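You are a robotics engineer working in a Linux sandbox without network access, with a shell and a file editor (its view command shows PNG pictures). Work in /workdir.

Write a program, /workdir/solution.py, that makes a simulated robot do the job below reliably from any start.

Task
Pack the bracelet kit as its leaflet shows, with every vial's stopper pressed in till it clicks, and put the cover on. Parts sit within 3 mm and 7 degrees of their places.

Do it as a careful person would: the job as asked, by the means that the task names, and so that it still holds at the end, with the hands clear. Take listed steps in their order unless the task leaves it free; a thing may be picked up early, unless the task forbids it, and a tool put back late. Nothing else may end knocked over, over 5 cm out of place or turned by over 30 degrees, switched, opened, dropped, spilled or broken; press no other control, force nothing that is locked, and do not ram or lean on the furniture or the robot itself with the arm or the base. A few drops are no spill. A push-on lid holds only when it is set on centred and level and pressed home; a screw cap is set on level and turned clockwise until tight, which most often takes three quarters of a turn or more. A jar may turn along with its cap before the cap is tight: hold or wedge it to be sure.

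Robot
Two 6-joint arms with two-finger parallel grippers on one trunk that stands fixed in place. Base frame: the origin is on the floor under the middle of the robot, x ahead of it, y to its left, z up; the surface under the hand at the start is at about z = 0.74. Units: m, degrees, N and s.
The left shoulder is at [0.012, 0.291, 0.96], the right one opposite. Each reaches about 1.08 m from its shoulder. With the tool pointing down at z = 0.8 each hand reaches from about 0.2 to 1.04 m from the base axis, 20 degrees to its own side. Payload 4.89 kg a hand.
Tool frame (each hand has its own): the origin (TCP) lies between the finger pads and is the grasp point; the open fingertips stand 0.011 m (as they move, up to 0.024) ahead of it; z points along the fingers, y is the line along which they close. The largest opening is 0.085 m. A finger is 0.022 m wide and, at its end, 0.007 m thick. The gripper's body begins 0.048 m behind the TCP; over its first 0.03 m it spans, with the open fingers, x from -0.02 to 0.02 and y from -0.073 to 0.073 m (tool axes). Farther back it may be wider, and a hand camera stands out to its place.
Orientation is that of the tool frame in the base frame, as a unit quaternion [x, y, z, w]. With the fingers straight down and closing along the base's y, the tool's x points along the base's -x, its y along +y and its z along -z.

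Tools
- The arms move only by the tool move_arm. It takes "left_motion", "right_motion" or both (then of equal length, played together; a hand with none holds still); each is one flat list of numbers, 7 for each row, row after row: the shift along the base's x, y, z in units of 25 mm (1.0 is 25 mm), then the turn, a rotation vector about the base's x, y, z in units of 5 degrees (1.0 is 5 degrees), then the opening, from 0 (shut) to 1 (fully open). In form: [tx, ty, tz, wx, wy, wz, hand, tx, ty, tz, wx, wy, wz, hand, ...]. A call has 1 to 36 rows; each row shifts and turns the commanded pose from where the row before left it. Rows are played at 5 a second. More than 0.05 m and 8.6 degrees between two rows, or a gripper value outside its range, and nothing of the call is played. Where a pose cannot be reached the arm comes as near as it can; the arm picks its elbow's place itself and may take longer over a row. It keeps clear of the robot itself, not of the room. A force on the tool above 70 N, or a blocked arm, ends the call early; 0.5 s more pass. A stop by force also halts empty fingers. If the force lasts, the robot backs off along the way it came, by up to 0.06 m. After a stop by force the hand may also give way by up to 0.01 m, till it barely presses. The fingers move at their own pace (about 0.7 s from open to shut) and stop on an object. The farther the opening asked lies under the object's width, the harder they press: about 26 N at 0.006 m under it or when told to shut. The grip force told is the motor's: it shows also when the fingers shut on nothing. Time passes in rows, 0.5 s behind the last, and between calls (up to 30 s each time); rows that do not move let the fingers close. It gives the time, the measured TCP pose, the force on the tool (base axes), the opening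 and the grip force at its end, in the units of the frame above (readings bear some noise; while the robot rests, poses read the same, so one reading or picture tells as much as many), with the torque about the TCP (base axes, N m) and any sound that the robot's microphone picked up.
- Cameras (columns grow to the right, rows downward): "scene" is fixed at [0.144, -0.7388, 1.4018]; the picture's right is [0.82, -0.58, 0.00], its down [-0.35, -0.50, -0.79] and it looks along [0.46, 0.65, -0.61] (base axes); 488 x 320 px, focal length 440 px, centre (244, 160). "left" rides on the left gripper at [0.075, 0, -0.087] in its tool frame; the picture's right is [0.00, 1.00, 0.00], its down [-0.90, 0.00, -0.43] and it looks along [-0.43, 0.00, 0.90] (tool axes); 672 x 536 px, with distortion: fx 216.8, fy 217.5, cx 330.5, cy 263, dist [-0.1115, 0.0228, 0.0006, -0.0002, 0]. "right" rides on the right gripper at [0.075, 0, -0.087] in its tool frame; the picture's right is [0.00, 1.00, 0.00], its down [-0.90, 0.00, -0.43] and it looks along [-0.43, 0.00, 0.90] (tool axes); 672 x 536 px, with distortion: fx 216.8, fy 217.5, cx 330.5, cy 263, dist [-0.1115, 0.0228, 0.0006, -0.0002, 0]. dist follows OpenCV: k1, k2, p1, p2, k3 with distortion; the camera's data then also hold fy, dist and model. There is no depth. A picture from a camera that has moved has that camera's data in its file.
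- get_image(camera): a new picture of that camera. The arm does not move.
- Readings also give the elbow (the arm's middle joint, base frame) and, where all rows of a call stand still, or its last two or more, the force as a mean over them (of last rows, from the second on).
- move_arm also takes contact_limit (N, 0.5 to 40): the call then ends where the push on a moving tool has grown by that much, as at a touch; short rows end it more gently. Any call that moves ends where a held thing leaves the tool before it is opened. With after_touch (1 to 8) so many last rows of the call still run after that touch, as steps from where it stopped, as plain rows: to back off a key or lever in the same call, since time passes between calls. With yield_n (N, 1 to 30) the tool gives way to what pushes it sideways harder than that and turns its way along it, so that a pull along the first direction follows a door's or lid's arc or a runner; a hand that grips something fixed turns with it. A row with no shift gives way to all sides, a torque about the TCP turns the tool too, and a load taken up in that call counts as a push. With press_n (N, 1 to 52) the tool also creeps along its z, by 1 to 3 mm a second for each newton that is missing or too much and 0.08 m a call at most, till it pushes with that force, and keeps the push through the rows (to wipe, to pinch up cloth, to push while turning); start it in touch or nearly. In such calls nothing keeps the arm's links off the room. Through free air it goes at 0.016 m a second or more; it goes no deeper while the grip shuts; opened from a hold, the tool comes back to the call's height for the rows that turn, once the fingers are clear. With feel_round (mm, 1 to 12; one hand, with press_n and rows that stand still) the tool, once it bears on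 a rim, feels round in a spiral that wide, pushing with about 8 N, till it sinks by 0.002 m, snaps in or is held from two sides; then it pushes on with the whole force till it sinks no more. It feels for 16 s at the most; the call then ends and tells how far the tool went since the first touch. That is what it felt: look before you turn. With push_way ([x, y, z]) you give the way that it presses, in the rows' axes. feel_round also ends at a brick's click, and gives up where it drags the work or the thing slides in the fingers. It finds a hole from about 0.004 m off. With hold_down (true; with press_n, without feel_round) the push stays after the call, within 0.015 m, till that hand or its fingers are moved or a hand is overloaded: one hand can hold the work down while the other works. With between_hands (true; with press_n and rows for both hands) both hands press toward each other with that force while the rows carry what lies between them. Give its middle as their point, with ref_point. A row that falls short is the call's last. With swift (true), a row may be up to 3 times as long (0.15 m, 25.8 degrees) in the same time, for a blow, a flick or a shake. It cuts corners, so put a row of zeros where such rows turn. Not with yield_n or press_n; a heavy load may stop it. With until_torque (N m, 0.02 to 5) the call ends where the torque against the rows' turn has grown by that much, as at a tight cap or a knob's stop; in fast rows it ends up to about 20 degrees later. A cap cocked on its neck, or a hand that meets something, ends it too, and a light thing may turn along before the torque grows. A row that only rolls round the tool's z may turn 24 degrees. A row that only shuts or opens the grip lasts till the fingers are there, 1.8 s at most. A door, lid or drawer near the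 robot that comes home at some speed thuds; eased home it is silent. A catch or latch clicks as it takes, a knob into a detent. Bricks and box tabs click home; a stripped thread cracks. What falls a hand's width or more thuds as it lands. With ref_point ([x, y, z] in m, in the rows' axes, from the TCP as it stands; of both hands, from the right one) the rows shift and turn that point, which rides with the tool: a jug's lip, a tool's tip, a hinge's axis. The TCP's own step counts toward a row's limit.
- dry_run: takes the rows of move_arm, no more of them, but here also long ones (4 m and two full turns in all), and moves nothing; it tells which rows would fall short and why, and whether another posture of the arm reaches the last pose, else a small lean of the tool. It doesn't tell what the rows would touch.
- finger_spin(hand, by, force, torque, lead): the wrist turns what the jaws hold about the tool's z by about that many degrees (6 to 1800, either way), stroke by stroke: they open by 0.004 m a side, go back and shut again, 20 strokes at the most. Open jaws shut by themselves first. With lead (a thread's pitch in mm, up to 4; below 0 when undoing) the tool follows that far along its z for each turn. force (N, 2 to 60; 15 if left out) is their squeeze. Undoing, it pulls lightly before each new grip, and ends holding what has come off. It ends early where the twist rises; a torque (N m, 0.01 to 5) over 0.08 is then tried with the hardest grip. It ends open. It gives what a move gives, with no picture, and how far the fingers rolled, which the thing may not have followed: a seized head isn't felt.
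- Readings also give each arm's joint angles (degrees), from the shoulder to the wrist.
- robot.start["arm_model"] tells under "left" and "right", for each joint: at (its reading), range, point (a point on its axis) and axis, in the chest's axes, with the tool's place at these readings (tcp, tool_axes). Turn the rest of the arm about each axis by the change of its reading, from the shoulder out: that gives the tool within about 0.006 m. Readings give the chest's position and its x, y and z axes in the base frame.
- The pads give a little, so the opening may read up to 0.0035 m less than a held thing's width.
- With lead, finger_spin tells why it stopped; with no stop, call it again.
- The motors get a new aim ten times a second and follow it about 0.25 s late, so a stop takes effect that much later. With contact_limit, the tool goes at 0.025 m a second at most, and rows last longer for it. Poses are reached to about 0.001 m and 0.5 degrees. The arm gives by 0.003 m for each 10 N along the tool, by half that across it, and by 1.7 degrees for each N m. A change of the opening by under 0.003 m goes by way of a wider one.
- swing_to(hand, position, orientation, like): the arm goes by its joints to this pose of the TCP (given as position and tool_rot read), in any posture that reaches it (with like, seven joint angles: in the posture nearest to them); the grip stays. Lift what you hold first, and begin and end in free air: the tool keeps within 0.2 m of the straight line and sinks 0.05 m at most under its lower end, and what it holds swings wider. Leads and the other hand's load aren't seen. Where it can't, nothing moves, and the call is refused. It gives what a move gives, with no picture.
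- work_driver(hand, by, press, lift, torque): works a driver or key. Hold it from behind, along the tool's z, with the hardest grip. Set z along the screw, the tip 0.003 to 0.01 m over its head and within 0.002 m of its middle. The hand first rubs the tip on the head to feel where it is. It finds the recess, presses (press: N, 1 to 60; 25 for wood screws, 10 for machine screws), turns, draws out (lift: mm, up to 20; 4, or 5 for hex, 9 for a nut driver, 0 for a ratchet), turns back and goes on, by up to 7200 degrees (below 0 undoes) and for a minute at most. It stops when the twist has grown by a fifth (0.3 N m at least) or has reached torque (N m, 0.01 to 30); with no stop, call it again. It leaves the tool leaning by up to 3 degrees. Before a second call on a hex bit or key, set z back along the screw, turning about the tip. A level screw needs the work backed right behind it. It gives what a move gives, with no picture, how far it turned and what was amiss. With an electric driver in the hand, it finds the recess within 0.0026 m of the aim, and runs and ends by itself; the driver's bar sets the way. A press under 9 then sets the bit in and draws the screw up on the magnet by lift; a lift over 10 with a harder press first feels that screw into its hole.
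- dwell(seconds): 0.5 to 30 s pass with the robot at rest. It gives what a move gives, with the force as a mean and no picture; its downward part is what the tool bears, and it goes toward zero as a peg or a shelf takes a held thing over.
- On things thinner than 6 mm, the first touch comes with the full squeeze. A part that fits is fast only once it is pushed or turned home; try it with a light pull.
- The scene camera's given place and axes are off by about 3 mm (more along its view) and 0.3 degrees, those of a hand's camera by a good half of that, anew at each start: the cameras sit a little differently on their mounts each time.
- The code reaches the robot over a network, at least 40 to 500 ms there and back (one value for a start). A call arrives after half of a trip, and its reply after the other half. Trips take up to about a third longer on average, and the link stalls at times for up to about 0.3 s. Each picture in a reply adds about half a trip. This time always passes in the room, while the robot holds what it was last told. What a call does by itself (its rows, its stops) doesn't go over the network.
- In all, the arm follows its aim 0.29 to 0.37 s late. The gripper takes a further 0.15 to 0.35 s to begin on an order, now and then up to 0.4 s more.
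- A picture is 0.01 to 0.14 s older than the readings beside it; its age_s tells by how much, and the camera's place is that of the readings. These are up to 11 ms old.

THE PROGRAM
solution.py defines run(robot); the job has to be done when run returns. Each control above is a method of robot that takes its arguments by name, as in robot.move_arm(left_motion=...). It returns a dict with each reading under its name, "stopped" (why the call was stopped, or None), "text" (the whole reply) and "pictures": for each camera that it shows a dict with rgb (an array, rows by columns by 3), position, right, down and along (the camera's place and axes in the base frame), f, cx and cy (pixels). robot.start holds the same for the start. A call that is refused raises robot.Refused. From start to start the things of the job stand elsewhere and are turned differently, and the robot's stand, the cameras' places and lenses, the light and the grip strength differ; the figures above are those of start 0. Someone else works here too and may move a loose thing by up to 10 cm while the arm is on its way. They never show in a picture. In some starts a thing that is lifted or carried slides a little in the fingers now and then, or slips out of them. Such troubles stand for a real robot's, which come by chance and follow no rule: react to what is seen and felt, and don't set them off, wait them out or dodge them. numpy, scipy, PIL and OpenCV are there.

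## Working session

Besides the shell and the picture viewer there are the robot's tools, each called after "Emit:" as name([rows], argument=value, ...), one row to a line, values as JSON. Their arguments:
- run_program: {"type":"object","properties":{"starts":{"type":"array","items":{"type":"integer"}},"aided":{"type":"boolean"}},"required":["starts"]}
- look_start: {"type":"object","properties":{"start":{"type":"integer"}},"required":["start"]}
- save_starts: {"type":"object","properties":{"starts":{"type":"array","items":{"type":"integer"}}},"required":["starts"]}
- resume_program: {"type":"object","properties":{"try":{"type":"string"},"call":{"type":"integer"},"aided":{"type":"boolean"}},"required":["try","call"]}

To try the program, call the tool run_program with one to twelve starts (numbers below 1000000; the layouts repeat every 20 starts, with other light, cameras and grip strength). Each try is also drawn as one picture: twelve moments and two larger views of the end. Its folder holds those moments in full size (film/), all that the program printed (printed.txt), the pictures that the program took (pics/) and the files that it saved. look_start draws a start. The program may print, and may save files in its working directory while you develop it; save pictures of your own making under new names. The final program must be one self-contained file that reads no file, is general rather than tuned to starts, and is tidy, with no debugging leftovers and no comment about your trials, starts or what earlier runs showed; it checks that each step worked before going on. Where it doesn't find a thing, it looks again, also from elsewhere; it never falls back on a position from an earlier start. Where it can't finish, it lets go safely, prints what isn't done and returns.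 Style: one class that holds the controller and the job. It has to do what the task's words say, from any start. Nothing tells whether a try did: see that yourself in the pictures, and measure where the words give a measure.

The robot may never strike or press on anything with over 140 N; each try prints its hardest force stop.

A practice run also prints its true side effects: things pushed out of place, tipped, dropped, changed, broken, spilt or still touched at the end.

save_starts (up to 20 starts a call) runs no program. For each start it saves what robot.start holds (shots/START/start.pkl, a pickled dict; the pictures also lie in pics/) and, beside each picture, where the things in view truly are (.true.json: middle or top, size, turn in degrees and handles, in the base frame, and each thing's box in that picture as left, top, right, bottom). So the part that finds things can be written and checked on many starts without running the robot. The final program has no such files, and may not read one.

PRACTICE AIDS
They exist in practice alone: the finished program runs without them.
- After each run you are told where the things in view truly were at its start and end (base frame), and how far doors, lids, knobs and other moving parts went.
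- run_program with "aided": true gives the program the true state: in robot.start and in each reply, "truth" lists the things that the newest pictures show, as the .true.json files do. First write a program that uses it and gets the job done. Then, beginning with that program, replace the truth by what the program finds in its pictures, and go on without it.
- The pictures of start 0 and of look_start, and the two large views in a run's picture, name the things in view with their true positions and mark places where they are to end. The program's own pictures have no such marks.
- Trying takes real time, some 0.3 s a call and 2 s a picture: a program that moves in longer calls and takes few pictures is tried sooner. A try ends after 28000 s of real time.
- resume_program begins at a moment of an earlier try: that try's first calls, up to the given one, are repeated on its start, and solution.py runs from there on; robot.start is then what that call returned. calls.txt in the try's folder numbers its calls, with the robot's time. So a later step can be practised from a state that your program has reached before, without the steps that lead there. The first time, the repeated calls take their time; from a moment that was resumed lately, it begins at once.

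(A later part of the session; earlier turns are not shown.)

```bash
cd /workdir && cat dev/ctl.py
```

```text
def pose_at(xy, z, yaw, pitch=0.0):
    """A pose of the TCP: its place, its heading, and how far the fingers lean toward that."""
    return np.array([xy[0], xy[1], z, yaw, pitch])


def heading(yaw):
    return np.array([np.cos(yaw), np.sin(yaw)])


def orientation(pose):
    return Rotation.from_euler("yz", [np.pi - pose[4], pose[3]])


def pose_of(position, tool):
    _, across, along = tool.as_matrix().T
    yaw = np.arctan2(-across[0], across[1])
    return np.r_[position, yaw, np.arctan2(along[:2] @ heading(yaw), -along[2])]


def outline_posts(pose, half, top):
    """A rectangle's outline as a row of upright posts (x, y, radius, top)."""
    tips = half * np.array([(1, 1), (1, -1), (-1, -1), (-1, 1)])
    xy = to_base(pose, np.linspace(tips, np.roll(tips, 1, 0), 40, endpoint=False).reshape(-1, 2))
    return np.c_[xy, np.full((len(xy), 2), (MM, top))]


def clearance(pose, opening, posts):
    """The least gap between the upright hand at this pose and the posts."""
    local = (posts[:, :2] - pose[:2]) @ turn2(pose[3]) * (-1, 1)
    gap = 1.0
    for low, high in (*hand_boxes(opening), CAMERA_BOX):
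        tall = posts[:, 3] > pose[2] - high[2] - 2 * MM
        outside = np.maximum(np.maximum(low[:2] - local, local - high[:2]), 0)
        gap = np.min((np.linalg.norm(outside, axis=1) - posts[:, 2])[tall], initial=gap)
    return gap


class KitPacker:
    """Drives the two arms and packs the kit, one part at a time."""

    def __init__(self, robot):
        self.robot = robot
        self.reading = robot.start
        self.arms = {hand: SimpleNamespace(
            axis=np.array(robot.start["arm_model"][hand]["point"][0][:2]),
            aim=self.position(hand), turn=self.tool(hand), doubt=0.3, opening=FULL_OPENING,
            mount=np.zeros(6), gain=np.ones(3)) for hand in HANDS}
        self.at_work = set(HANDS)
        self.tray = self.cover = None
        self.loose = []
        self.packed = {hole: [] for hole in HOLES}
        self.heard = ""

    # Moving and sensing

    def position(self, hand):
        return np.array(self.reading[f"{hand}_position"])

    def tool(self, hand):
        return Rotation.from_quat(self.reading[f"{hand}_tool_rot"])

    def width(self, hand):
        return self.reading[f"{hand}_gripper_width"]

    def aimed(self, hand):
        return pose_of(self.arms[hand].aim, self.arms[hand].turn)

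    def play(self, hand, path, opening=None, **limits):
        """Plays a row for each pose (None stands still); returns why it was stopped, if it was."""
        arm = self.arms[hand]
        if opening is not None:
            arm.opening, path = opening, [None, *path]
        for first in range(0, len(path), 36):
            rows = []
            for pose in path[first:first + 36]:
                shift, turn = np.zeros((2, 3))
                if pose is not None:
                    shift = np.round(pose[:3] - arm.aim, 4)
                    turn = (orientation(pose) * arm.turn.inv()).as_rotvec(degrees=True)
                    arm.aim, arm.turn = arm.aim + shift, orientation(pose)
                rows += [*(shift / 0.025), *(turn / 5), arm.opening / FULL_OPENING]
            self.reading = self.robot.move_arm(**{f"{hand}_motion": [float(x) for x in rows]}, **limits)
            self.heard += "".join(line for line in self.reading["text"].splitlines()
                                  if line.startswith("heard"))
            if self.reading["stopped"]:
                return self.reading["stopped"]
        return None

    def lose_track(self, hand):
        """After a stop the robot takes about the measured pose for the commanded one."""
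        arm = self.arms[hand]
        arm.aim, arm.turn, arm.doubt = self.position(hand), self.tool(hand), 20.0

    def track(self, hand):
        """Rows start from the commanded pose, so each resting reading refines where that lies."""
        arm = self.arms[hand]
        shift = self.position(hand) - arm.aim
        turn = (self.tool(hand) * arm.turn.inv()).as_rotvec()
        off = max(np.linalg.norm(shift) / MM, np.degrees(np.linalg.norm(turn)) / 0.4)
        if off > 3.5:
            arm.doubt = 20.0
        weight = arm.doubt / (1 + arm.doubt)
        arm.aim, arm.turn = arm.aim + weight * shift, Rotation.from_rotvec(weight * turn) * arm.turn
        arm.doubt = weight + 0.002
        return weight * off < 0.8

    def go(self, hand, *stops, opening=None):
        """Moves through free air, easing into each stop; True if the hand arrived."""
        for _ in range(3):
            last, path = self.aimed(hand), []
            for stop in stops:
                way = stop - last
                rows = 3 + int(max(np.linalg.norm(way[:3]) / 0.028, np.degrees(np.hypot(*way[3:])) / 5))
                path += [last + way * np.sin(np.pi / 2 * (row + 1) / rows) ** 2 for row in range(rows)]
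                last = stop
            if self.play(hand, path, opening):
                self.lose_track(hand)
                return False
            if self.track(hand):
                return True
            stops, opening = stops[-1:], None
        return False

    def lower(self, hand, z, force=5):
        """Goes straight down to z, or until the tool meets something; True if it got there."""
        start, end = self.aimed(hand), self.aimed(hand)
        end[2] = z
        path = np.linspace(start, end, 2 + int(abs(start[2] - z) / (4 * MM)))[1:]
        if self.play(hand, list(path), contact_limit=force):
            self.arms[hand].aim[2] = self.position(hand)[2]
        return self.position(hand)[2] < z + 2.5 * MM

    def above(self, hand, z=TRAVEL):
        """The pose straight over the hand, at z or higher."""
        pose = self.aimed(hand)
        pose[2] = max(pose[2], z)
        return pose

    def travel(self, hand, pose, opening=None):
        """Rises, crosses over everything on the table, and comes down to the pose."""
        for other in self.at_work - {hand}:
            self.park(other)
        self.at_work.add(hand)
        start, end = self.above(hand), pose.copy()
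        end[2] = max(end[2], TRAVEL)
        stops = [start] * bool(start[2] > self.arms[hand].aim[2] + 2 * MM) + [end]
        return self.go(hand, *stops, *[pose] * bool(pose[2] < end[2]), opening=opening)

    def park(self, hand):
        self.go(hand, self.above(hand, 0.96), pose_at(PARK[hand], 1.05, 0))
        self.at_work.discard(hand)

    def look(self, hand, picture=None):
        picture = picture or self.robot.get_image(camera=hand)["pictures"][hand]
        view = make_view(picture, self.position(hand), self.tool(hand), self.width(hand))
        view.gain = self.arms[hand].gain
        return remounted(view, self.arms[hand].mount)

    def look_from(self, hand, xy, z, yaw=0.0, opening=None):
        """A view with the TCP at height z and the camera over xy, or as near as it reaches."""
        axis = self.arms[hand].axis
        out = xy + CAMERA_BEHIND * heading(yaw) - axis
        out *= min(1, (REACH - 0.3 * max(z - TRAVEL, 0)) / np.linalg.norm(out))
        self.travel(hand, pose_at(axis + out, z, yaw), opening)
        return self.look(hand)

    # What stands where

    def hole(self, name):
        return to_base(self.tray, HOLES[name])

    def stack_top(self, name):
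        """The height at which the next part comes to rest in this hole."""
        return TABLE + HOLE_FLOOR + sum(KINDS[k].height - KINDS[k].plug for k in self.packed[name])

    def packed_posts(self, but=None):
        return [(*self.hole(name), KINDS[kinds[0]].radius, self.stack_top(name))
                for name, kinds in self.packed.items() if kinds and name != but]

    def posts(self, but=None):
        """Everything that the hand must keep clear of, but for one loose part or one hole."""
        posts = [(*p.xy, KINDS[p.kind].radius, TABLE + KINDS[p.kind].height)
                 for p in self.loose if p is not but]
        posts += self.packed_posts(but) + [*outline_posts(self.tray, TRAY_HALF, TABLE + TRAY_TOP)]
        if self.cover is not None:
            posts += [*outline_posts(self.cover, COVER_HALF, TABLE + COVER_TOP),
                      (*self.cover[:2], KNOB_RADIUS, TABLE + KNOB_TOP)]
        return np.array(posts)

    def best_yaw(self, xy, z, opening, posts, liked=0.0):
        """The heading that leaves the hand the most room there, and that room."""
        posts = posts[np.linalg.norm(posts[:, :2] - xy, axis=1) < 0.15].reshape(-1, 4)
        options = [(yaw, clearance(pose_at(xy, z, yaw), opening, posts))
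                   for yaw in np.radians(np.arange(-100, 101, 5))]
        return max(options, key=lambda o: min(o[1], 8 * MM) - 0.4 * MM * abs(o[0] - liked))

    def stretch(self, hand, *places):
        return max(np.linalg.norm(xy - self.arms[hand].axis) for xy in places)

    def hand_for(self, *places):
        return min(HANDS, key=lambda hand: self.stretch(hand, *places))

    def find_tray(self):
        """Finds the tray in the first pictures, or else from other places over the table."""
        views = [self.look(hand, self.robot.start["pictures"][hand]) for hand in HANDS]
        places = [(x, y) for y in (0.1, -0.1) for x in (0.5, 0.38, 0.62)]
        while True:
            pose, score = max((spot_tray(v, TABLE, *WORK_AREA) for v in views), key=lambda s: s[1])
            if score > 0.45:
                self.tray = pose
                return
            if not places:
                raise RuntimeError("the tray was not found")
            place = np.array(places.pop(0))
            views = [self.look_from(self.hand_for(place), place, 1.0)]

    def refit_tray(self, view):
        """Brings the tray's pose up to date from this view; True if the tray was seen well."""
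        known = self.tray
        for guess in range(2):
            if guess:
                self.tray = spot_tray(view, TABLE, known[:2], (0.12, 0.12))[0]
                if self.tray is None:
                    break
            for reaches in ((3, 2), (1.5, 1)):
                solids = [cylinder((x, y), radius, TABLE + TRAY_TOP, top)
                          for x, y, radius, top in self.packed_posts()]
                self.tray, edges = fit_tray(masked(view, solids), self.tray, TABLE, reaches)
            if edges >= 110:
                return True
        self.tray = known
        return False

    def calibrate(self, hand):
        """Measures how this hand's camera sits, from four views of the tray; returns them."""
        arm = self.arms[hand]
        for _ in range(3):
            arm.mount, views = np.zeros(6), []
            for yaw, offset in ((80, (-0.03, 0)), (0, (-0.025, 0.05)), (0, (-0.025, -0.05)), (-80, (-0.03, 0))):
                yaw = np.radians(yaw)
                views.append(self.look_from(hand, self.tray[:2] + turn2(yaw) @ offset, TRAVEL, yaw))
                if len(views) == 1:
                    self.refit_tray(views[0])
            pose, mount, misfit = fit_mount(views, self.tray, TABLE)
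            views = [remounted(view, mount) for view in views]
            fits = [fit_tray(view, pose, TABLE, (1,)) for view in views]
            if misfit < 0.3 and all(n > 150 and np.linalg.norm(p[:2] - pose[:2]) < 0.6 * MM for p, n in fits):
                self.tray, arm.mount, arm.gain = pose, mount, colour_gain(views, pose, TABLE)
                return
        raise RuntimeError(f"the {hand} camera could not be measured against the tray")

    def survey(self, attempt=0):
        """Looks over the whole work area and lists the loose parts and the cover anew."""
        views = []
        shift = np.array([0.05, 0.04]) * [(0, 0), (1, 1), (-1, -1), (1, -1), (-1, 1)][attempt % 5]
        for hand in sorted(HANDS, key=lambda h: h not in self.at_work):
            side = 1 if hand == "left" else -1
            for x, y in ((-0.095, 0.08), (-0.095, 0.26), (0.075, 0.26), (0.075, 0.08)):
                xy = np.array([self.tray[0] + x, self.tray[1] + side * y]) + shift
                views.append(self.look_from(hand, xy, 0.96, opening=FULL_OPENING))
        self.refit_tray(views[4])
        self.note_cover([views[3], views[7]], self.tray[:2], (0.3, 0.4))
        self.loose = self.spot_parts(views, self.tray[:2], (0.32, 0.46), 0.4)
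        vials = [part for part in self.loose if part.kind == "vial"]
        colours = [colour for colour in BEAD_HUE if not self.packed[colour]]
        misfits = np.array([[hue_misfit(bead_hue(views, v.xy, TABLE), c) for c in colours] for v in vials])
        for i, j in zip(*linear_sum_assignment(np.minimum(misfits.reshape(len(vials), len(colours)), 3))):
            if misfits[i, j] < min(2.5, misfits[i].min() + 0.5):
                vials[i].colour = colours[j]

    def spot_parts(self, views, middle, half, least):
        """The parts that stand on the table in a region, best first."""
        solids = [cylinder((x, y), radius, TABLE + TRAY_TOP, top) for x, y, radius, top in self.packed_posts()]
        return [part for part in find_parts([masked(view, solids) for view in views], TABLE, middle, half)
                if part.score > least and not covers(self.tray, TRAY_HALF, part.xy)
                and not (self.cover is not None and covers(self.cover, COVER_HALF, part.xy))]

    def note_cover(self, views, middle, half):
        spots = [(view, *spot_cover(view, TABLE, middle, half)) for view in views]
        for view, pose, score in sorted(spots, key=lambda s: -s[2]):
            if score > 0.55:
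                pose, shares = fit_cover(view, pose, TABLE + COVER_TOP)
                if shares.mean() > 0.55:
                    self.cover = pose
                    return True
        return False

    # Picking and placing

    def pick(self, hand, part):
        """Takes a standing part; returns how it sits in the hand, or None."""
        kind = KINDS[part.kind]
        top = TABLE + kind.height
        z = top - kind.grip + fingertips(2 * kind.radius)
        for second_look in (False, True):
            opening = 2 * kind.radius + 12 * MM
            yaw, _ = self.best_yaw(part.xy, z, opening, self.posts(part))
            view = self.look_from(hand, part.xy - 0.05 * heading(yaw), TRAVEL, yaw, opening)
            if not self.recognise(view, part):
                return None
            yaw, room = self.best_yaw(part.xy, z, opening, self.posts(part), yaw)
            if room < 3 * MM:
                opening -= 6 * MM
                yaw, room = self.best_yaw(part.xy, z, opening, self.posts(part), yaw)
            self.go(hand, pose_at(part.xy, TRAVEL, yaw), pose_at(part.xy, z + kind.grip + 0.03, yaw),
                    opening=opening)
            if not self.lower(hand, z):
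                continue
            xy, share = fit_top(self.look(hand), part.kind, part.xy, top)
            if share > 0.4 and np.linalg.norm(xy - part.xy) < 1.5 * MM:
                part.xy = (part.xy + xy) / 2
            elif not second_look:
                continue
            held = SimpleNamespace(hand=hand, kind=part.kind, below=self.position(hand)[2] - TABLE,
                                   ahead=(part.xy - self.position(hand)[:2]) @ heading(yaw))
            self.play(hand, [], opening=0.0)
            if self.holds(held):
                self.loose = [p for p in self.loose if p is not part]
                return held
            self.play(hand, [], opening=opening)
        return None

    def recognise(self, view, part):
        """Checks that the part is still there and notes what stands round it now."""
        self.note_cover([view], part.xy, (0.17, 0.17))
        xy, share = fit_top(view, part.kind, part.xy, TABLE + KINDS[part.kind].height, (4, 2.5, 1.2))
        if share < 0.45:
            return False
        part.xy = xy
        for seen in self.spot_parts([view], part.xy, (0.09, 0.09), 0.5):
            if all(np.linalg.norm(seen.xy - known.xy) > 0.02 for known in self.loose):
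                self.loose.append(seen)
        return True

    def holds(self, held):
        return abs(self.width(held.hand) - 2 * KINDS[held.kind].radius) < 2.5 * MM

    def place(self, held, name):
        """Brings a held part to its hole and seats it; True if it is home and let go."""
        hand, kind = held.hand, KINDS[held.kind]
        opening = 2 * kind.radius + 5 * MM
        seat = self.stack_top(name) - kind.plug + held.below
        entry = max(self.stack_top(name), TABLE + TRAY_TOP) + held.below
        yaw, _ = self.best_yaw(self.hole(name), seat, opening, self.posts(name), self.aimed(hand)[3])
        lookout = (self.hole(name) + self.tray[:2]) / 2
        for _ in range(3):
            view = self.look_from(hand, lookout, TRAVEL, yaw)
            if not self.holds(held):
                return False
            at = self.position(hand)
            if not self.refit_tray(masked(view, [cylinder(at[:2], kind.radius, at[2] - held.below,
                                                          at[2] - held.below + kind.height)])):
                continue
            xy = self.target(view, name) - held.ahead * heading(yaw)
            self.go(hand, pose_at(xy, TRAVEL, yaw), pose_at(xy, entry + 0.012, yaw))
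            if self.holds(held) and self.insert(held, entry, seat):
                self.play(hand, [], opening=opening)
                self.packed[name].append(held.kind)
                view = self.look_from(hand, lookout, TRAVEL, yaw)
                return self.sits(view, name)
        raise RuntimeError(f"the {held.kind} would not go in")

    def target(self, view, name):
        """The middle of an empty hole, or of the top of what stands in it."""
        xy = self.hole(name)
        if self.packed[name]:
            seen, share = fit_top(view, self.packed[name][-1], xy, self.stack_top(name))
            if share > 0.5 and np.linalg.norm(seen - xy) < 1.5 * MM:
                return seen
        return xy

    def insert(self, held, entry, seat):
        hand, self.heard = held.hand, ""

        def home():
            if held.kind == "stopper":
                return "snap" in self.heard
            return self.position(hand)[2] < seat + 10 * MM

        self.lower(hand, seat - 1.5 * MM, force=6)
        if not home() and held.kind != "tin":
            self.play(hand, [None] * 10, press_n=10, feel_round=3)
            self.lose_track(hand)
        return home()

    def sits(self, view, name):
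        """Whether the last part put in this hole shows there, at its height."""
        self.refit_tray(view)
        xy, share = fit_top(view, self.packed[name][-1], self.hole(name), self.stack_top(name))
        return share > 0.25 and np.linalg.norm(xy - self.hole(name)) < 2.5 * MM

    def choose(self, kind, name):
        """The loose part to put in this hole; stoppers are shared out so that all are in reach."""
        parts = [p for p in self.loose if p.kind == kind and (kind != "vial" or p.colour == name)]
        if kind != "stopper" or not parts:
            return parts[0] if parts else None
        holes = [name] + [c for c in BEAD_HUE if c != name and self.packed[c] == ["vial"]]
        holes = [self.hole(c) for c in holes[:len(parts)]]
        cost = [[self.stretch(self.hand_for(p.xy, xy), p.xy, xy) ** 12 for p in parts[:len(holes)]]
                for xy in holes]
        return parts[linear_sum_assignment(cost)[1][0]]

    def pack(self, kind, name):
        """Finds a part of this kind (for a vial, of the hole's colour) and puts it in its place."""
        for attempt in range(6):
            part = self.choose(kind, name)
            held = part and self.pick(self.hand_for(part.xy, self.hole(name)), part)
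            if held:
                if self.place(held, name):
                    return
                raise RuntimeError(f"the {kind} for the {name} hole is not in its place")
            self.survey(attempt)
        raise RuntimeError(f"no {kind} for the {name} hole was found")

    # The cover

    def cover_yaw(self, pose):
        """The heading that puts the camera over a long side of the tray or the cover."""
        return pose[2] % np.pi - np.pi / 2

    def pick_cover(self):
        hand, top = self.hand_for(self.cover[:2], self.tray[:2]), TABLE + COVER_TOP
        opening = 2 * KNOB_RADIUS + 16 * MM
        view = self.look_from(hand, self.cover[:2], 0.93, self.cover_yaw(self.cover), opening)
        if not self.note_cover([view], self.cover[:2], (0.12, 0.12)):
            return None
        yaw, z = self.cover_yaw(self.cover), top + 4 * MM + fingertips(0)
        self.go(hand, pose_at(self.cover[:2], 0.93, yaw), pose_at(self.cover[:2], z + 0.04, yaw))
        if not self.lower(hand, z):
            return None
        pose, shares = fit_cover(self.look(hand), self.cover, top)
        if shares.mean() < 0.5 or np.linalg.norm(pose[:2] - self.position(hand)[:2]) > 3 * MM:
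            return None
        self.play(hand, [], opening=0.0)
        if abs(self.width(hand) - 2 * KNOB_RADIUS) > 2.5 * MM:
            self.play(hand, [], opening=opening)
            return None
        return SimpleNamespace(hand=hand, below=self.position(hand)[2] - TABLE)

    def place_cover(self, held):
        hand = held.hand
        carry, seat = TABLE + KNOB_TOP + held.below + 0.005, TABLE + PLATE_TOP + held.below
        for _ in range(4):
            yaw = self.cover_yaw(self.tray)
            self.go(hand, self.above(hand, carry))
            view = self.look_from(hand, self.tray[:2] + 0.025 * heading(yaw), carry, yaw)
            at = pose_of(self.position(hand), self.tool(hand))
            pose, shares = fit_cover(view, np.r_[at[:2], at[3] + np.pi / 2], at[2] - held.below + COVER_TOP)
            if not self.refit_tray(view):
                continue
            offset = (pose[:2] - at[:2]) @ turn2(at[3])
            yaw = self.cover_yaw(self.tray) - (pose[2] - np.pi / 2 - at[3])
            xy = self.tray[:2] - turn2(yaw) @ offset
            self.go(hand, pose_at(xy, carry, yaw), pose_at(xy, seat + 0.065, yaw))
            self.lower(hand, seat - 1.5 * MM, force=4)
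            if self.position(hand)[2] < seat + 2.5 * MM:
                break
        self.play(hand, [], opening=2 * KNOB_RADIUS + 16 * MM)
        view = self.look_from(hand, self.tray[:2], 0.93, yaw)
        pose, shares = fit_cover(view, self.tray, TABLE + PLATE_TOP + COVER_TOP)
        return shares.mean() > 0.7 and np.linalg.norm(pose[:2] - self.tray[:2]) < 3 * MM

    def close_kit(self):
        for attempt in range(5):
            held = self.pick_cover() if self.cover is not None else None
            if held:
                if self.place_cover(held):
                    return
                raise RuntimeError("the cover is not home")
            self.survey(attempt)
        raise RuntimeError("the cover was not found")

    # The job

    def run(self):
        try:
            self.find_tray()
            for hand in HANDS:
                self.calibrate(hand)
            self.survey()
            for kind, name in STEPS:
                self.pack(kind, name)
            self.close_kit()
            print("The kit is packed and covered.")
        except RuntimeError as trouble:
            print(f"Not done: {trouble}.")
        for hand in list(self.at_work):
            self.park(hand)


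def run(robot):
    KitPacker(robot).run()
```

```bash
cd /workdir && cat dev/stray.py dev/grip.py; cat dev/log.py dev/mk.sh dev/skip.py dev/drop.py
```

```text
def paint_maps(view, colour):
    """How well each pixel matches each of PAINTS, with beads of that colour."""
    rgb = view.rgb / view.gain
    hues = hue(rgb) @ (1, 1j)

    def like(name):
        ratio = hues / complex(*BEAD_HUE[name])
        return ramp(np.abs(np.angle(ratio, deg=True)), 22, 11) * ramp(np.abs(ratio), 0.35, 0.6)

    def above_surroundings(channel):
        return tone(channel) - tone(cv2.medianBlur(np.uint8(np.clip(channel, 0, 255)), 71))

    grey = ramp(np.abs(hues), 0.3, 0.18)
    pale = grey * ramp(above_surroundings(rgb.min(-1)), 0.03, 0.25)
    dark = grey * ramp(above_surroundings(rgb.max(-1)), -0.15, -0.5)
    metal = np.maximum(pale, 0.7 * ramp(np.abs(hues - 0.06j), 0.12, 0.08))
    return np.float32([like(colour or "red"), pale, dark, metal, like("red")])


def edge_map(view):
    """The direction across the edge at each pixel as a doubled angle, near 1 long on an edge's crest."""
    gy, gx = np.gradient(cv2.GaussianBlur(np.sqrt(view.rgb), (0, 0), 0.5), axis=(0, 1))
    doubled = ((gx + 1j * gy) ** 2).mean(-1)
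    doubled /= maximum_filter(np.abs(doubled), 3) + 0.25 ** 2
    return cv2.GaussianBlur(np.float32(np.dstack([doubled.real, doubled.imag])), (0, 0), 0.5)


def evidence(views, colour):
    return [(view, paint_maps(view, colour), edge_map(view)) for view in views]


def profile(kind):
    """The corners of a kind's profile: radius, and height over the part's middle."""
    return np.array([(0, 0)] + [row[:2] for row in PROFILES[kind]]) * MM - (0, KINDS[kind].height / 2)


def depth_below(kind, axes):
    """How far a part with its axis that way reaches below its middle."""
    radius, height = profile(kind).T
    upward = axes[..., 2:]
    return (radius * np.sqrt(np.maximum(1 - upward ** 2, 0)) - height * upward).max(-1)


def shape_points(kind):
    """Points on a part whose axis is z, for a camera that lies toward x.

    Rows of the skin hold place, normal, area and paint; rows of the edges hold place,
    direction, length and the two normals that meet there."""
    def spun(point, out):
        return point[0] * np.asarray(out) + point[1] * UP

    skin, edges, corner = [], [], profile(kind)
    steps = np.diff(corner, axis=0)
    normals, lengths = unit(steps[:, ::-1] * (1, -1)), np.linalg.norm(steps, axis=1)
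    for i, (_, _, paint) in enumerate(PROFILES[kind]):
        count = int(lengths[i] / (7 * MM)) + 1
        for point in corner[i] + steps[i] * (np.arange(count)[:, None] + 0.5) / count:
            skin += [(*spun(point, out), *spun(normals[i], out), point[0] * lengths[i] / count,
                      PAINTS.index(paint)) for out in spokes(9) if out[0] > 0 or normals[i, 1]]
            edges += [(*spun(point, (0, side, 0)), *UP, lengths[i] / count, 1, 0, 0, -1, 0, 0)
                      for side in (-1, 1) if normals[i, 0]]
        if i and normals[i - 1] @ steps[i] <= 0 and lengths[i - 1] + lengths[i] > 5 * MM:
            edges += [(*spun(corner[i], out), *np.cross(UP, out), corner[i, 0] * np.pi / 7,
                       *spun(normals[i - 1], out), *spun(normals[i], out)) for out in spokes(14)]
    return np.array(skin), np.array(edges)


def pose_scores(looks, kind, middles, axes):
    """How well a part at each of these poses fits the paints and the edges in the pictures."""
    skin, edges = shape_points(kind)
    body = PAINTS.index(PROFILES[kind][1][2])
    halo = edges[:, :3] + 3 * MM * unit(edges[:, :3])
    total, weight = np.zeros((2, len(middles)))
    for view, paints, slopes in looks:
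        toward = unit(view.origin - middles)
        side = unit(toward - (toward * axes).sum(-1, keepdims=True) * axes)
        frames = np.stack([side, np.cross(axes, side), axes], 1)
        ray = (frames @ toward[..., None])[..., 0]

        def pixels(places):
            return np.float32(project(view, middles[:, None] + places @ frames))

        def at(image, uv):
            return cv2.remap(image, uv, None, cv2.INTER_LINEAR)

        def unhidden(places):
            radius, height = profile(kind)[1:-1].T[..., None, None]
            run = (height - places[:, 2]) / (ray[:, 2:] + 1e-9)
            off = np.hypot(places[:, 0] + run * ray[:, :1], places[:, 1])
            return ((run < MM) | (off > radius - 0.5 * MM)).all(0)

        def mean(values, weights):
            return (values * weights).sum(1) / (weights.sum(1) + 1e-15)

        uv = pixels(skin[:, :3])
        seen = at(view.free, uv).mean(1) > 0.9
        painted = mean(sum(at(paints[int(i)], uv) * (skin[:, 7] == i) for i in set(skin[:, 7])),
                       np.maximum(ray @ skin[:, 3:6].T, 0) ** 2 * skin[:, 6] * unhidden(skin[:, :3]))
        uv = pixels(edges[:, :3])
        along = (pixels(edges[:, :3] + MM * edges[:, 3:6]) - uv) @ (1, 1j)
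        length = np.abs(along) * edges[:, 6] * unhidden(edges[:, :3])
        first, second = ray @ edges[:, 7:10].T > 0, ray @ edges[:, 10:13].T > 0
        aligned = -(at(slopes, uv) @ (1, 1j) * np.exp(-2j * np.angle(along))).real
        outlined = np.maximum(mean(aligned, length * ((first ^ second) + 0.35 * (first & second))), 0)
        spilling = mean(at(paints[body], pixels(halo)), length * (first ^ second))
        w = seen * toward[:, 2] ** 2
        total, weight = total + w * painted * outlined * (1 - 0.7 * spilling), weight + w
    return total / (weight + 0.2)


def fit_part(looks, kind, middle, support):
    """The resting pose near a place that fits best, be it upright, lying or upside down."""
    return max((search_pose(looks, kind, middle, support, upward) for upward in (1, 0, -1)),
               key=lambda part: part.score)


def search_pose(looks, kind, middle, support, upward):
    """A narrowing random search, beginning with axes that point up (1), level (0) or down (-1)."""
    rng, count = np.random.default_rng(0), 150 if upward else 900
    middles = middle + rng.normal(0, 5 * MM, (count, 3))
    axes = unit(rng.normal(size=(count, 3)) + 2 * upward * UP)
    for step in range(9):
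        settled = (rng.random(len(axes)) < 0.5)[:, None]
        axes = unit(axes * np.where(settled, UP if upward else 1 - UP, 1))
        if kind == "stopper" and not upward:
            axes = unit(axes + 0.4 * settled * UP)
        low, high = support(middles[:, :2]) + depth_below(kind, axes)
        middles[:, 2] = np.clip(middles[:, 2], low, high)
        scores = (pose_scores(looks, kind, middles, axes) * (1 + 0.04 * settled[:, 0])
                  * (low <= high) * (np.round(0.65 * axes[:, 2]) == upward))
        best = np.argsort(-scores)[:max(count // 30 >> step // 2, 3)]
        part = make_part(kind, middles[best[0]], axes[best[0]], scores[best[0]])
        parents = np.resize(best, count // 4 + 30)
        size = 0.7 ** step * (np.arange(len(parents)) >= len(best))[:, None]
        middles = middles[parents] + rng.normal(0, 3.5 * MM, (len(parents), 3)) * size
        axes = unit(axes[parents] + rng.normal(0, 0.25, (len(parents), 3)) * size)
    return part


def blob_scores(looks, kind, points):
    """How much of a patch of the part's paint and size shows at each of a 2-D array of points."""
    body = PAINTS.index(PROFILES[kind][1][2])
    total, weight = np.zeros((2,) + points.shape[:2])
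    for view, paints, _ in looks:
        size = view.focal[0] * KINDS[kind].radius / (view.origin[2] - TABLE)
        image = paints[body:body + 1 + (kind == "tin")].max(0)
        blobs = cv2.GaussianBlur(image, (0, 0), 0.5 * size) - 0.7 * cv2.GaussianBlur(image, (0, 0), 2 * size)
        match, seen = sample(SimpleNamespace(**{**vars(view), "rgb": blobs}), points)
        w = seen * unit(view.origin - points)[..., 2] ** 2
        total, weight = total + w * match, weight + w
    return total / (weight + 0.2)


def find_strays(looks, earlier, kind, grid, support):
    """Places on a grid where a part in any pose shows that the earlier looks lack, best first."""
    low, high = support(grid)
    levels = np.linspace(low + 9 * MM, high + 20 * MM, 6, axis=-1)
    places = np.concatenate([np.repeat(grid[:, :, None], 6, 2), levels[..., None]], -1)
    now, before = (blob_scores(l, kind, places.reshape(len(grid), -1, 3)) for l in (looks, earlier))
    score = (now - np.maximum(before, 0)).reshape(levels.shape) * (low <= high)[..., None]
    peaks = (score == maximum_filter(score, (7, 7, 11))) & (score > 0.04)
    found = []
    for place in places[peaks][np.argsort(-score[peaks])[:16]]:
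        near = np.argsort([np.linalg.norm(look[0].origin - place) for look in looks])[:5]
        part = fit_part([looks[i] for i in near], kind, place, support)
        part.score -= pose_scores(earlier, kind, at_height(part.xy, part.z)[None], part.axis[None])[0]
        found.append(part)
    return sorted(found, key=lambda part: -part.score)


def pose_at(xy, z, yaw, pitch=0.0):
    """A pose of the TCP: its place, its heading, and how far the fingers lean toward that."""
    return np.array([xy[0], xy[1], z, yaw, pitch])


def heading(yaw):
    return np.array([np.cos(yaw), np.sin(yaw)])


def bearing(way):
    return np.arctan2(way[1], way[0])


def wrapped(angle):
    return (angle + np.pi) % (2 * np.pi) - np.pi


def orientation(pose):
    return Rotation.from_euler("yz", [np.pi - pose[4], pose[3]])


def pose_of(position, tool):
    _, across, along = tool.as_matrix().T
    yaw = np.arctan2(-across[0], across[1])
    return np.r_[position, yaw, np.arctan2(along[:2] @ heading(yaw), -along[2])]


def side_view(pitch):
    """Takes tool axes to the way along the heading, and the height."""
    c, s = np.cos(pitch), np.sin(pitch)
    return np.array([(-c, -s), (0, 0), (s, -c)])


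def block_posts(pose, half, top):
    """A block as upright posts (x, y, radius, top)."""
    x, y = (np.linspace(3.5 * MM - h, h - 3.5 * MM, int(h / (2.5 * MM))) for h in half)
    xy = to_base(pose, np.stack(np.meshgrid(x, y), -1).reshape(-1, 2))
    return np.c_[xy, np.full((len(xy), 2), (4 * MM, top))]


def part_post(part):
    kind = KINDS[part.kind]
    return (*part.xy, kind.radius + 0.35 * kind.height * np.linalg.norm(part.axis[:2]),
            part.z + depth_below(part.kind, -part.axis))


def within(posts, xy, distance):
    return posts[np.linalg.norm(posts[:, :2] - xy, axis=1) < distance]


def clearance(pose, opening, posts):
    """The least level gap between the hand at this pose and the posts that reach up to it."""
    along, across = ((posts[:, :2] - pose[:2]) @ turn2(pose[3])).T
    tops, gap = posts[:, 3] + 2 * MM - pose[2], 1.0
    for low, high in (*hand_boxes(opening), CAMERA_BOX, *WRIST_BOXES):
        outline = np.array([low, (low[0], 0, high[2]), high, (high[0], 0, low[2])]) @ side_view(pose[4])
        lowest = outline[:, 1].argmin()
        tall = tops > outline[lowest, 1]
        if tall.any():
            back, front = np.sort([np.interp(tops[tall], *outline[[lowest, i % 4]].T[::-1])
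                                   for i in (lowest - 1, lowest + 1)], axis=0)
            outside = np.hypot(along[tall] - np.clip(along[tall], back, front),
                               across[tall] - np.clip(across[tall], low[1], high[1]))
            gap = min(gap, (outside - posts[tall, 2]).min())
    return gap


def tip_depth(width, pitch):
    """How far the lower corner of the fingertips lies under the TCP."""
    return fingertips(width) * np.cos(pitch) + FINGER_HALF * abs(np.sin(pitch))


def make_hold(part, middle, axis, width):
    """How a part sits in a hand: its middle and axis in the tool frame, and the width gripped."""
    return SimpleNamespace(kind=part.kind, colour=part.colour, middle=middle, axis=axis, width=width)


def ways_down(hold):
    """The ways to set a held part on the table, best first: cost, pitch and the TCP's height.

    Upright is best, then lying (from where it can be stood up), then upside down."""
    upright = np.arctan2(-hold.axis[0], -hold.axis[2])
    ways = [(1, 0.0)] if abs(hold.axis[1]) > 0.7 else [
        (abs(quarters) % (2 if hold.kind in REELS else 4), upright + quarters * np.pi / 2)
        for quarters in range(-2, 3)]
    found = []
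    for turns_left, pitch in ways:
        if PITCH_RANGE[0] <= pitch <= PITCH_RANGE[1]:
            up = side_view(pitch)[:, 1]
            resting = TABLE + depth_below(hold.kind, UP * (hold.axis @ up)) - hold.middle @ up
            fall = max(TABLE + 2 * MM + tip_depth(hold.width, pitch) - resting, 0)
            if fall <= 6 * MM * (turns_left == 1):
                found.append((8 * turns_left + 0.3 * fall / MM, pitch, resting + fall))
    return sorted(found)


def grasps(part):
    """The ways to take a part as it lies, best first: the TCP's pose and the hold it gives."""
    kind, upward = KINDS[part.kind], abs(part.axis[2])
    yaws = bearing(part.axis) + np.radians(np.arange(0, 360, 15 if upward > 0.96 else 180 if upward > 0.5 else 90))
    options = []
    for yaw, pitch in product(wrapped(yaws), np.radians([0, 14, 28, -14, -28])):
        tool = orientation(pose_at(part.xy, 0, yaw, pitch)).as_matrix()
        axis = part.axis @ tool
        if abs(axis[1]) > 0.7:
            axis, width = np.sign(axis * (0, 1, 0)), kind.height
            touched = UP * np.arange(-0.6 * kind.radius, 0.6 * kind.radius, MM)[:, None]
        else:
            axis, width = unit(axis * (1, 0, 1)), 2 * kind.radius
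            touched = axis * np.arange(kind.plug - kind.height / 2, kind.height / 2, MM)[:, None]
        for shift, depth in product(np.arange(-15, 16, 2.5) * MM, np.arange(-14, 15, 1.5) * MM):
            hold = make_hold(part, np.array([shift, 0, fingertips(width) - depth]), axis, width)
            position = at_height(part.xy, part.z) - tool @ hold.middle
            x, _, z = (hold.middle + touched).T
            firm = (ramp(np.abs(x), FINGER_HALF, 7 * MM) * ramp(fingertips(width) - z, 0, 5 * MM)).sum()
            if firm > 2 and position[2] - tip_depth(width, pitch) > TABLE + 1.5 * MM:
                for cost, _, set_down_z in ways_down(hold)[:1]:
                    cost += (abs(pitch) + 0.3 * abs(yaw) + 50 * abs(shift) - 100 * (set_down_z - TABLE) * 0.5
                             - min(firm, 12))
                    options.append((cost, np.r_[position, yaw, pitch], hold))
    return [option[1:] for option in sorted(options, key=lambda option: option[0])]


# ---- dev logging (not part of the final file) ----
import pickle, time, traceback
np.set_printoptions(precision=2, suppress=True, linewidth=200)
_L = open('log.txt', 'w'); _P = []
def _log(*a): print(*a, file=_L, flush=True)
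def _f(x):
    if isinstance(x, np.ndarray) and x.size < 12: return str((x * 1000).round(1))
    if isinstance(x, (tuple, list)) and len(x) < 8: return '(' + ','.join(_f(y) for y in x) + ')'
    if isinstance(x, SimpleNamespace): return 'view' if hasattr(x, 'rgb') else '{' + ' '.join(f'{k}={_f(v)}' for k, v in vars(x).items()) + '}'
    if isinstance(x, (float, np.floating)): return '%.4f' % x
    return str(x)[:60].replace('\n', ' ')
def _wrapf(name):
    g = globals()[name]
    def w(*a, **k):
        r = g(*a, **k); _log('      ', name, _f(a[1:]), '->', _f(r)); return r
    globals()[name] = w
for _n in ('fit_top', 'fit_cover', 'fit_tray', 'spot_tray', 'fit_mount'): _wrapf(_n)
class Dev(KitPacker):
    calls = feels = 0
    def __init__(s, robot):
        class R:
            Refused = robot.Refused; start = robot.start
            def __getattr__(_, n):
                def f(**k):
                    r = getattr(robot, n)(**k); s.calls += 1; s.truth = r.get('truth') if n == 'get_image' else None; return r
                return f
        super().__init__(R())
    def play(s, hand, stops, opening=None, **k):
        r = super().play(hand, stops, opening, **k); R = s.reading
        extra = [l[:170] for l in R['text'].split('\n') if not l.startswith(('left', 'right', 'chest', 't:'))]
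        _log('    #%d t%.0f' % (s.calls, R['t']), hand, _f(s.position(hand)), 'err', _f(s.position(hand) - s.arms[hand].aim), 'rot', np.degrees((s.tool(hand) * s.arms[hand].turn.inv()).as_rotvec()), 'yaw %.0f' % np.degrees(s.aimed(hand)[3]), 'F', R[hand + '_force'], 'M', R[hand + '_moment'], 'w', s.width(hand), k or '', extra or '')
        if r and 'changed by as much' not in r and 'it sank and' not in r: print('STOP #%d' % s.calls, r[:150])
        if 'feel_round' in k: s.feels += 1
        return r
    def look(s, hand, picture=None):
        v = super().look(hand, picture); who = [f.name for f in traceback.extract_stack()[:-1] if f.name not in ('w', 'look_from', '<listcomp>')][-1]
        _P.append(dict(call=s.calls if picture is None else 0, hand=hand, who=who, mount=s.arms[hand].mount, gain=s.arms[hand].gain, tray=s.tray, packed={k: list(x) for k, x in s.packed.items()}, state={k: x for k, x in s.reading.items() if k not in ('pictures', 'text', 'arm_model')}))
        T = getattr(s, 'truth', None); _P[-1]['truth'] = T
        for t in (T['things'] if isinstance(T, dict) else T or []):
            d = s.tool(hand).inv().apply(np.array(t['centre']) - s.position(hand))
            if np.linalg.norm(d) < 0.07 and s.arms[hand].opening == 0: _log('      TRUE', t['name'], _f(d), 'tilt', t.get('tilt'))
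            elif t.get('tilt', 0) > 3 and t['name'].split()[-1] in ('vial', 'stopper', 'reel', 'tin', 'cover', 'tray'): _log('      TILTED', t['name'], t['centre'], t['tilt'], t['yaw'])
        _log('    pic #%d' % s.calls, hand, who); pickle.dump(_P, open('looks.pkl', 'wb')); return v
    def survey(s, *a):
        super().survey(*a); _log('  loose', [(p.kind, p.colour, _f(p.xy), round(float(p.score), 2)) for p in s.loose], _f(s.cover)); print('survey #%d' % s.calls, len(s.loose))
def _wrapm(name):
    g = getattr(Dev, name)
    def w(s, *a, **k):
        _log('  >', name, _f(a), '#%d' % s.calls); r = g(s, *a, **k); _log('  <', name, _f(r))
        if name in ('pick', 'place', 'insert', 'pick_cover', 'place_cover', 'sits', 'refit_tray') and not r: print('FAIL #%d' % s.calls, name, _f(a))
        return r
    setattr(Dev, name, w)
for _n in ('pack', 'pick', 'place', 'insert', 'sits', 'refit_tray', 'pick_cover', 'place_cover', 'calibrate'): _wrapm(_n)
def run(robot):
    d = Dev(robot); t0 = time.process_time()
    try: d.run()
    except Exception: _log(traceback.format_exc()); print('CRASH', traceback.format_exc()[-300:])
    print('feels', d.feels, 'calls', d.calls, 'pics', len(_P), 't', d.reading['t'], 'cpu %.0f' % (time.process_time() - t0))
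#!/bin/bash
cd /workdir; cat dev/vis.py dev/ctl.py dev/log.py "$@" > solution.py; python3 -m py_compile solution.py
_pk = Dev.pack
def _pack(s, kind, name):
    if kind in ('stopper', 'tin') and not s.packed[name]: return
    try: _pk(s, kind, name)
    except RuntimeError as e: print('SKIP', e); s.survey()
Dev.pack = _pack
def _run(s):
    rng = np.random.default_rng(int(s.robot.start['left_position'][0] * 1e4) + 1)
    s.find_tray()
    for h in HANDS: s.calibrate(h)
    s.survey()
    cols = list(rng.permutation(BACK_ROW + FRONT_ROW))
    for c in cols[:3]: s.pack('vial', str(c))
    todo = [('vial', str(c)) for c in cols[3:]] + [('stopper', 'red')] * 4 + [('white', 'white'), ('black', 'black'), ('tin', 'black')]
    for kind, name in todo:
        part = next((p for p in s.loose if p.kind == kind and (kind != 'vial' or p.colour == name)), None)
        if part is None: continue
        hand = s.hand_for(part.xy); held = s.pick(hand, part)
        if not held: continue
        xy = part.xy + (s.tray[:2] - part.xy) * rng.uniform(0, 0.9)
        if covers(s.cover, COVER_HALF + 0.02, xy): xy = part.xy
        s.travel(hand, pose_at(xy, 0.9, 0)); s.go(hand, pose_at(xy, 0.87, rng.uniform(-0.7, 0.7), -rng.uniform(0.3, 1.1) * (xy[0] < s.tray[0] + 0.05) + 0.4 * (xy[0] >= s.tray[0] + 0.05)))
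        s.play(hand, [], opening=0.06); s.go(hand, pose_at(xy, 0.92, 0))
    n = len(_P); s.survey(); seen = []
    for L in _P[n:]:
        T = L['truth']
        for t in (T['things'] if isinstance(T, dict) else T):
            if t['name'].split()[-1] in ('vial', 'reel', 'tin') or t['name'] == 'vial stopper':
                if (t['tilt'] > 5 or t['foot_top_z'][0] > 0.747) and all(np.linalg.norm(np.subtract(t['centre'], o['centre'])) > 0.005 for o in seen): seen.append(t)
    for t in seen:
        xy = np.array(t['centre'][:2]); hand = s.hand_for(xy); first = s.calls
        for o in ((-0.08, 0), (0, 0.09), (0.05, 0), (0, -0.09)): s.look_from(hand, xy + o, TRAVEL, 0, FULL_OPENING)
        t['calls'] = [L['call'] for L in _P[-4:]]
    pickle.dump(dict(strays=seen, survey=[L['call'] for L in _P[n:n + 8]], tray=s.tray, cover=s.cover, loose=s.loose, packed=s.packed), open('strays.pkl', 'wb')); print(len(seen))
Dev.run = _run
```

```bash
cd /workdir && cat dev/s3.py dev/data.py dev/s2.py dev/g1.py; grep -h -A2 "left the tool" runs/013_start8/log.txt runs/013_start11/log.txt runs/014_start15/log.txt runs/014_start13/log.txt | cut -c1-330; grep -l dry_run dev/*.py; ls runs | tr '\n' ' '
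```

```text
from s2 import *
def support_for(D):
    tray,cover=D['tray'],D['cover']
    posts=[(*p.xy,KINDS[p.kind].radius,TABLE+KINDS[p.kind].height) for p in D['loose']]+[(*to_base(tray,HOLES[n]),0.011,0.791) for n,k in D['packed'].items() if k]
    def support(xy):
        low=TABLE+COVER_TOP*covers(cover,COVER_HALF,xy); ok=True
        for x,y,r,top in posts:
            near=np.linalg.norm(xy-(x,y),axis=-1)<r+.005; low=np.where(near,np.maximum(low,top-.007),low); ok=ok&~(near&(top<0.79))
        return np.array([low-MM,ok*np.maximum(low+MM,(TABLE+0.062)*covers(tray,TRAY_HALF+.015,xy))])
    return support
if __name__=='__main__':
  rows=[]
  for run in ('015_start0','015_start6','015_start17'):
    D=pickle.load(open(rundir(run)+'/strays.pkl','rb')); D['loose']=[p for p in D['loose'] if p.score>0.5 and all(np.linalg.norm(p.xy-t['centre'][:2])>.007 for t in D['strays'])]; V=[view(run,c) for c in D['survey']]; S=support_for(D)
    V0=[view(run,l['call']) for l in looks(run) if l['who']=='survey'][:8]; P0=[p for p in find_parts(V0,TABLE,D['tray'][:2],(0.32,0.46)) if p.score>0.4]
    V0=[masked(v,[cylinder(p.xy,KINDS[p.kind].radius+.002,TABLE,TABLE+KINDS[p.kind].height) for p in P0]) for v in V0]
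    for kind,col in [('vial',c) for c in BEAD_HUE if not D['packed'][c]]+[(k,None) for k in('stopper','white','black','tin')]:
        t0=time.time(); F=find_strays(evidence(V,col),evidence(V0,col),kind,level_grid(D['tray'],(0.3,0.52),.004),S); T=[t for t in D['strays'] if kc(t['name'])==(kind,col)]
        s=' '.join(('*' if any(np.linalg.norm(p.xy-t['centre'][:2])<0.007 for t in T) else '')+'%.2f'%p.score for p in F[:3])
        print(col or kind,len(T),s,end=' | ')
        if kind!='vial':
            for p in F[:4]:
                m=np.r_[p.xy,p.z]; v=min(V,key=lambda v:np.linalg.norm(v.origin-m)+(not sample(v,m[None,None])[1].all())); im=draw(v,kind,m,p.axis,50,2.2); cv2.putText(im,'%s %.2f %d'%(kind[:3],p.score,np.degrees(np.arccos(p.axis[2]))),(1,10),0,0.38,(0,255,255),1); rows.append(im)
            rows+= [np.zeros((110,110,3),np.uint8)]*(4-len(F[:4]))
    print()
    for t in D['strays']:
        kind,col=kc(t['name']); L=evidence([view(run,c) for c in t['calls']],col); Q=[fit_part(L,kind,np.array(t['centre'])+[.006,-.005,.004],support_for(D),sd) for sd in range(4)]; p=max(Q,key=lambda p:p.score)
        print(t['name'][:6],((np.r_[p.xy,p.z]-t['centre'])*1000).round(1),'%.0f/%d'%(np.degrees(np.arccos(p.axis[2])),t['tilt']),'%.2f(%.2f)'%(p.score,min(q.score for q in Q)),end=' | ')
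    print()
  cv2.imwrite('/workdir/v/m.png',np.vstack([np.hstack(rows[i:i+8]) for i in range(0,len(rows),8)]))
import sys; sys.path.insert(0,'/workdir/dev')
from vis import *
import pickle,glob,time,json
np.set_printoptions(precision=3,suppress=True,linewidth=170)
def mv(p):
    h=p['cam']; s=p['state']
    v=make_view(p,np.array(s[h+'_position']),Rotation.from_quat(s[h+'_tool_rot']),s[h+'_gripper_width']); v.truth=p.get('truth'); return v
def load(run,i): return mv(pickle.load(open(glob.glob(f'/workdir/runs/{run}/p{i:03d}.pkl')[0],'rb')))
def startviews(s):
    d=pickle.load(open(f'/workdir/shots/{s}/start.pkl','rb'))
    return [mv({**d['pictures'][h],'cam':h,'state':d}) for h in('left','right')]
def truth(s): return json.load(open(f'/workdir/shots/{s}/pics/000_scene.true.json'))['things']
def rundir(run): return f'/workdir/runs/{run}'
def looks(run): return pickle.load(open(rundir(run)+'/looks.pkl','rb'))
def view(run,call):
    L=[l for l in looks(run) if l['call']==call][0]; h=L['hand']; f=picfile(run,call)[:-4]
    p=json.load(open(f+'.json')); p['rgb']=cv2.imread(f+'.png')[:,:,::-1]; s=L['state']
    v=remounted(make_view(p,np.array(s[h+'_position']),Rotation.from_quat(s[h+'_tool_rot']),s[h+'_gripper_width']),L['mount']); v.gain=L['gain']; v.L=L
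    v.tcp=np.array(s[h+'_position']); v.tool=Rotation.from_quat(s[h+'_tool_rot']); return v

def picfile(run,call):
    C=[l['call'] for l in looks(run) if l['call']]
    F=sorted([f for f in glob.glob(rundir(run)+'/pics/*.png') if '/000_' not in f],key=lambda f:int(f.split('/')[-1].split('_')[0]))
    return F[int(np.argmin(np.abs(np.array(C)-call)))]
from data import *
exec(open('/workdir/dev/stray.py').read())
def kc(n):
    w=n.split(); return ('vial',w[0]) if w[-1]=='vial' else ('stopper',None) if w[-1]=='stopper' else ('tin',None) if w[-1]=='tin' else (w[0],None)
def draw(v,kind,m,a,sz=72,k=2.2):
    u=project(v,m); im=np.clip(cv2.resize(cv2.getRectSubPix(v.rgb,(sz,sz),tuple(map(float,u))),None,fx=k,fy=k,interpolation=cv2.INTER_CUBIC),0,255).astype(np.uint8)[:,:,::-1].copy()
    e=unit(np.cross(a,[0.3,0.5,0.1])); f=np.cross(a,e); S=spokes(24); P=[r for r in PROFILES[kind] if r[0]]
    for j,(r,h,_) in enumerate((P[0],max(P,key=lambda r:(r[1],r[0])))):
        p=(project(v,m+(h*MM-KINDS[kind].height/2)*a+r*MM*(S[:,:1]*e+S[:,1:2]*f))-u+sz/2)*k
        cv2.polylines(im,[np.int32(p*16)],True,[(255,255,0),(255,0,255)][j],1,cv2.LINE_AA,4)
    return im
if __name__=='__main__':
  for run in ('015_start0','015_start6','015_start17'):
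    D=pickle.load(open(rundir(run)+'/strays.pkl','rb'))
    for t in D['strays']:
        kind,col=kc(t['name']); V=[view(run,c) for c in t['calls']]; t0=time.time()
        L=[(v,paint_maps(v,col),edge_map(v,1.0)) for v in V]; t1=time.time()
        m,a,sc=fit_part(L,kind,np.array(t['centre'])+[.004,-.003,.004],.004)
        print(run[9:],t['name'],'err',((m-t['centre'])*1000).round(1),'tilt %.0f/%d'%(np.degrees(np.arccos(a[2])),t['tilt']),'score %.2f'%sc,'t %.1f %.1f'%(t1-t0,time.time()-t1))
from s2 import *
from itertools import product
exec(open('/workdir/dev/grip.py').read())
if __name__=='__main__':
  for kind,tilt in (('vial',90),('vial',180),('vial',0),('vial',40),('stopper',69),('stopper',90),('stopper',180),('stopper',0),('tin',90),('tin',180),('white',90)):
    a=np.array([np.sin(np.radians(tilt))*np.cos(2.5),np.sin(np.radians(tilt))*np.sin(2.5),np.cos(np.radians(tilt))])
    p=make_part(kind,np.array([.5,0,TABLE+depth_below(kind,a)]),a); t0=time.time(); G=grasps(p); pose,h=G[0]; w=ways_down(h)[0]
    x,_,z=(h.middle+h.axis*np.array([KINDS[kind].plug-KINDS[kind].height/2,KINDS[kind].height/2])[:,None]).T
    print(kind,tilt,len(G),'yaw,pitch',np.degrees(pose[3:]).round(),'tipz %.1f'%((pose[2]-tip_depth(h.width,pose[4])-TABLE)*1000),'w',h.width,'line x',(x*1000).round(),'depth',((fingertips(h.width)-z)*1000).round(),'down cost %.1f pitch %.0f tip %.1f'%(w[0],np.degrees(w[1]),(w[2]-tip_depth(h.width,w[1])-TABLE)*1000),'t%.1f'%(time.time()-t0))
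    #43 t113 right [550.4 -82.1 900.7] err [-1.  -1.7  0.7] rot [ 0.11 -0.11  0.  ] yaw -0 F [0.5, -0.6, -0.1] M [0.01, -0.03, 0.01] w 0.0001  ['heard: thud', 'stopped in row 13 (right hand): the held thing left the tool; the commanded pose is now the measured one']
    pic #44 right place
  < place False
--
    #55 t143 left [513.7 -22.4 902.1] err [-64.7  50.9   2.1] rot [ 0.16  0.05 21.17] yaw -55 F [-1.7, 1.4, 0.7] M [-0.09, -0.13, -0.01] w 0.0  ['heard: thud', 'stopped in row 16 (left hand): the held thing left the tool; the commanded pose is now the measured one']
      TILTED orange bead vial [0.487, 0.021, 0.771] 90 -101.0
    pic #56 left place
--
    #169 t473 left [712.  274.3 900.9] err [  7.7 108.5   0.9] rot [ -0.11  -0.05 -48.05] yaw 50 F [0.3, 0.1, 1.1] M [0.01, 0.03, 0.01] w 0.0  ['stopped in row 11 (left hand): the held thing left the tool; the commanded pose is now the measured one']
    pic #170 left place
  < place False
--
    #296 t602 left [678.1 140.5 923.1] err [90.4 -8.4 22.4] rot [ 0.11 -0.01  4.71] yaw -6 F [0.5, 0.3, 0.2] M [0.02, 0.02, -0.01] w 0.0  ['stopped in row 1 (left hand): the held thing left the tool; the commanded pose is now the measured one']
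    #297 t606 left [677.9 140.1 849.9] err [-0.2 -0.4 15.7] rot [ 0.11 -0.   -0.  ] yaw -1 F [-0.2, 0.0, 2.0] M [-0.04, 0.03, -0.02] w 0.0 {'contact_limit': 4} ["stopped in row 21 (left hand): the force on the tool changed by as much as was asked; the commanded pose now lies on the row's line, as far along as the tool got"]
    #298 t608 left [677.7 140.1 922.5] err [-0.4 -0.4 -0.2] rot [-0.   -0.12  0.  ] yaw -1 F [0.1, -0.3, -0.4] M [0.02, -0.02, 0.03] w 0.0  
002_start1 003_start0 004_start0 005_start0 005_start1 005_start2 005_start3 005_start4 005_start5 005_start6 005_start7 005_start8 005_start9 006_start0 007_start0 008_start0 009_start0 009_start1 010_start1 011_start1 012_start2 012_start3 012_start4 012_start5 012_start6 012_start7 013_start10 013_start11 013_start8 013_start9 014_start12 014_start13 014_start14 014_start15 014_start16 014_start17 014_start18 014_start19 014_start2 014_start3 015_start0 015_start17 015_start6 
```

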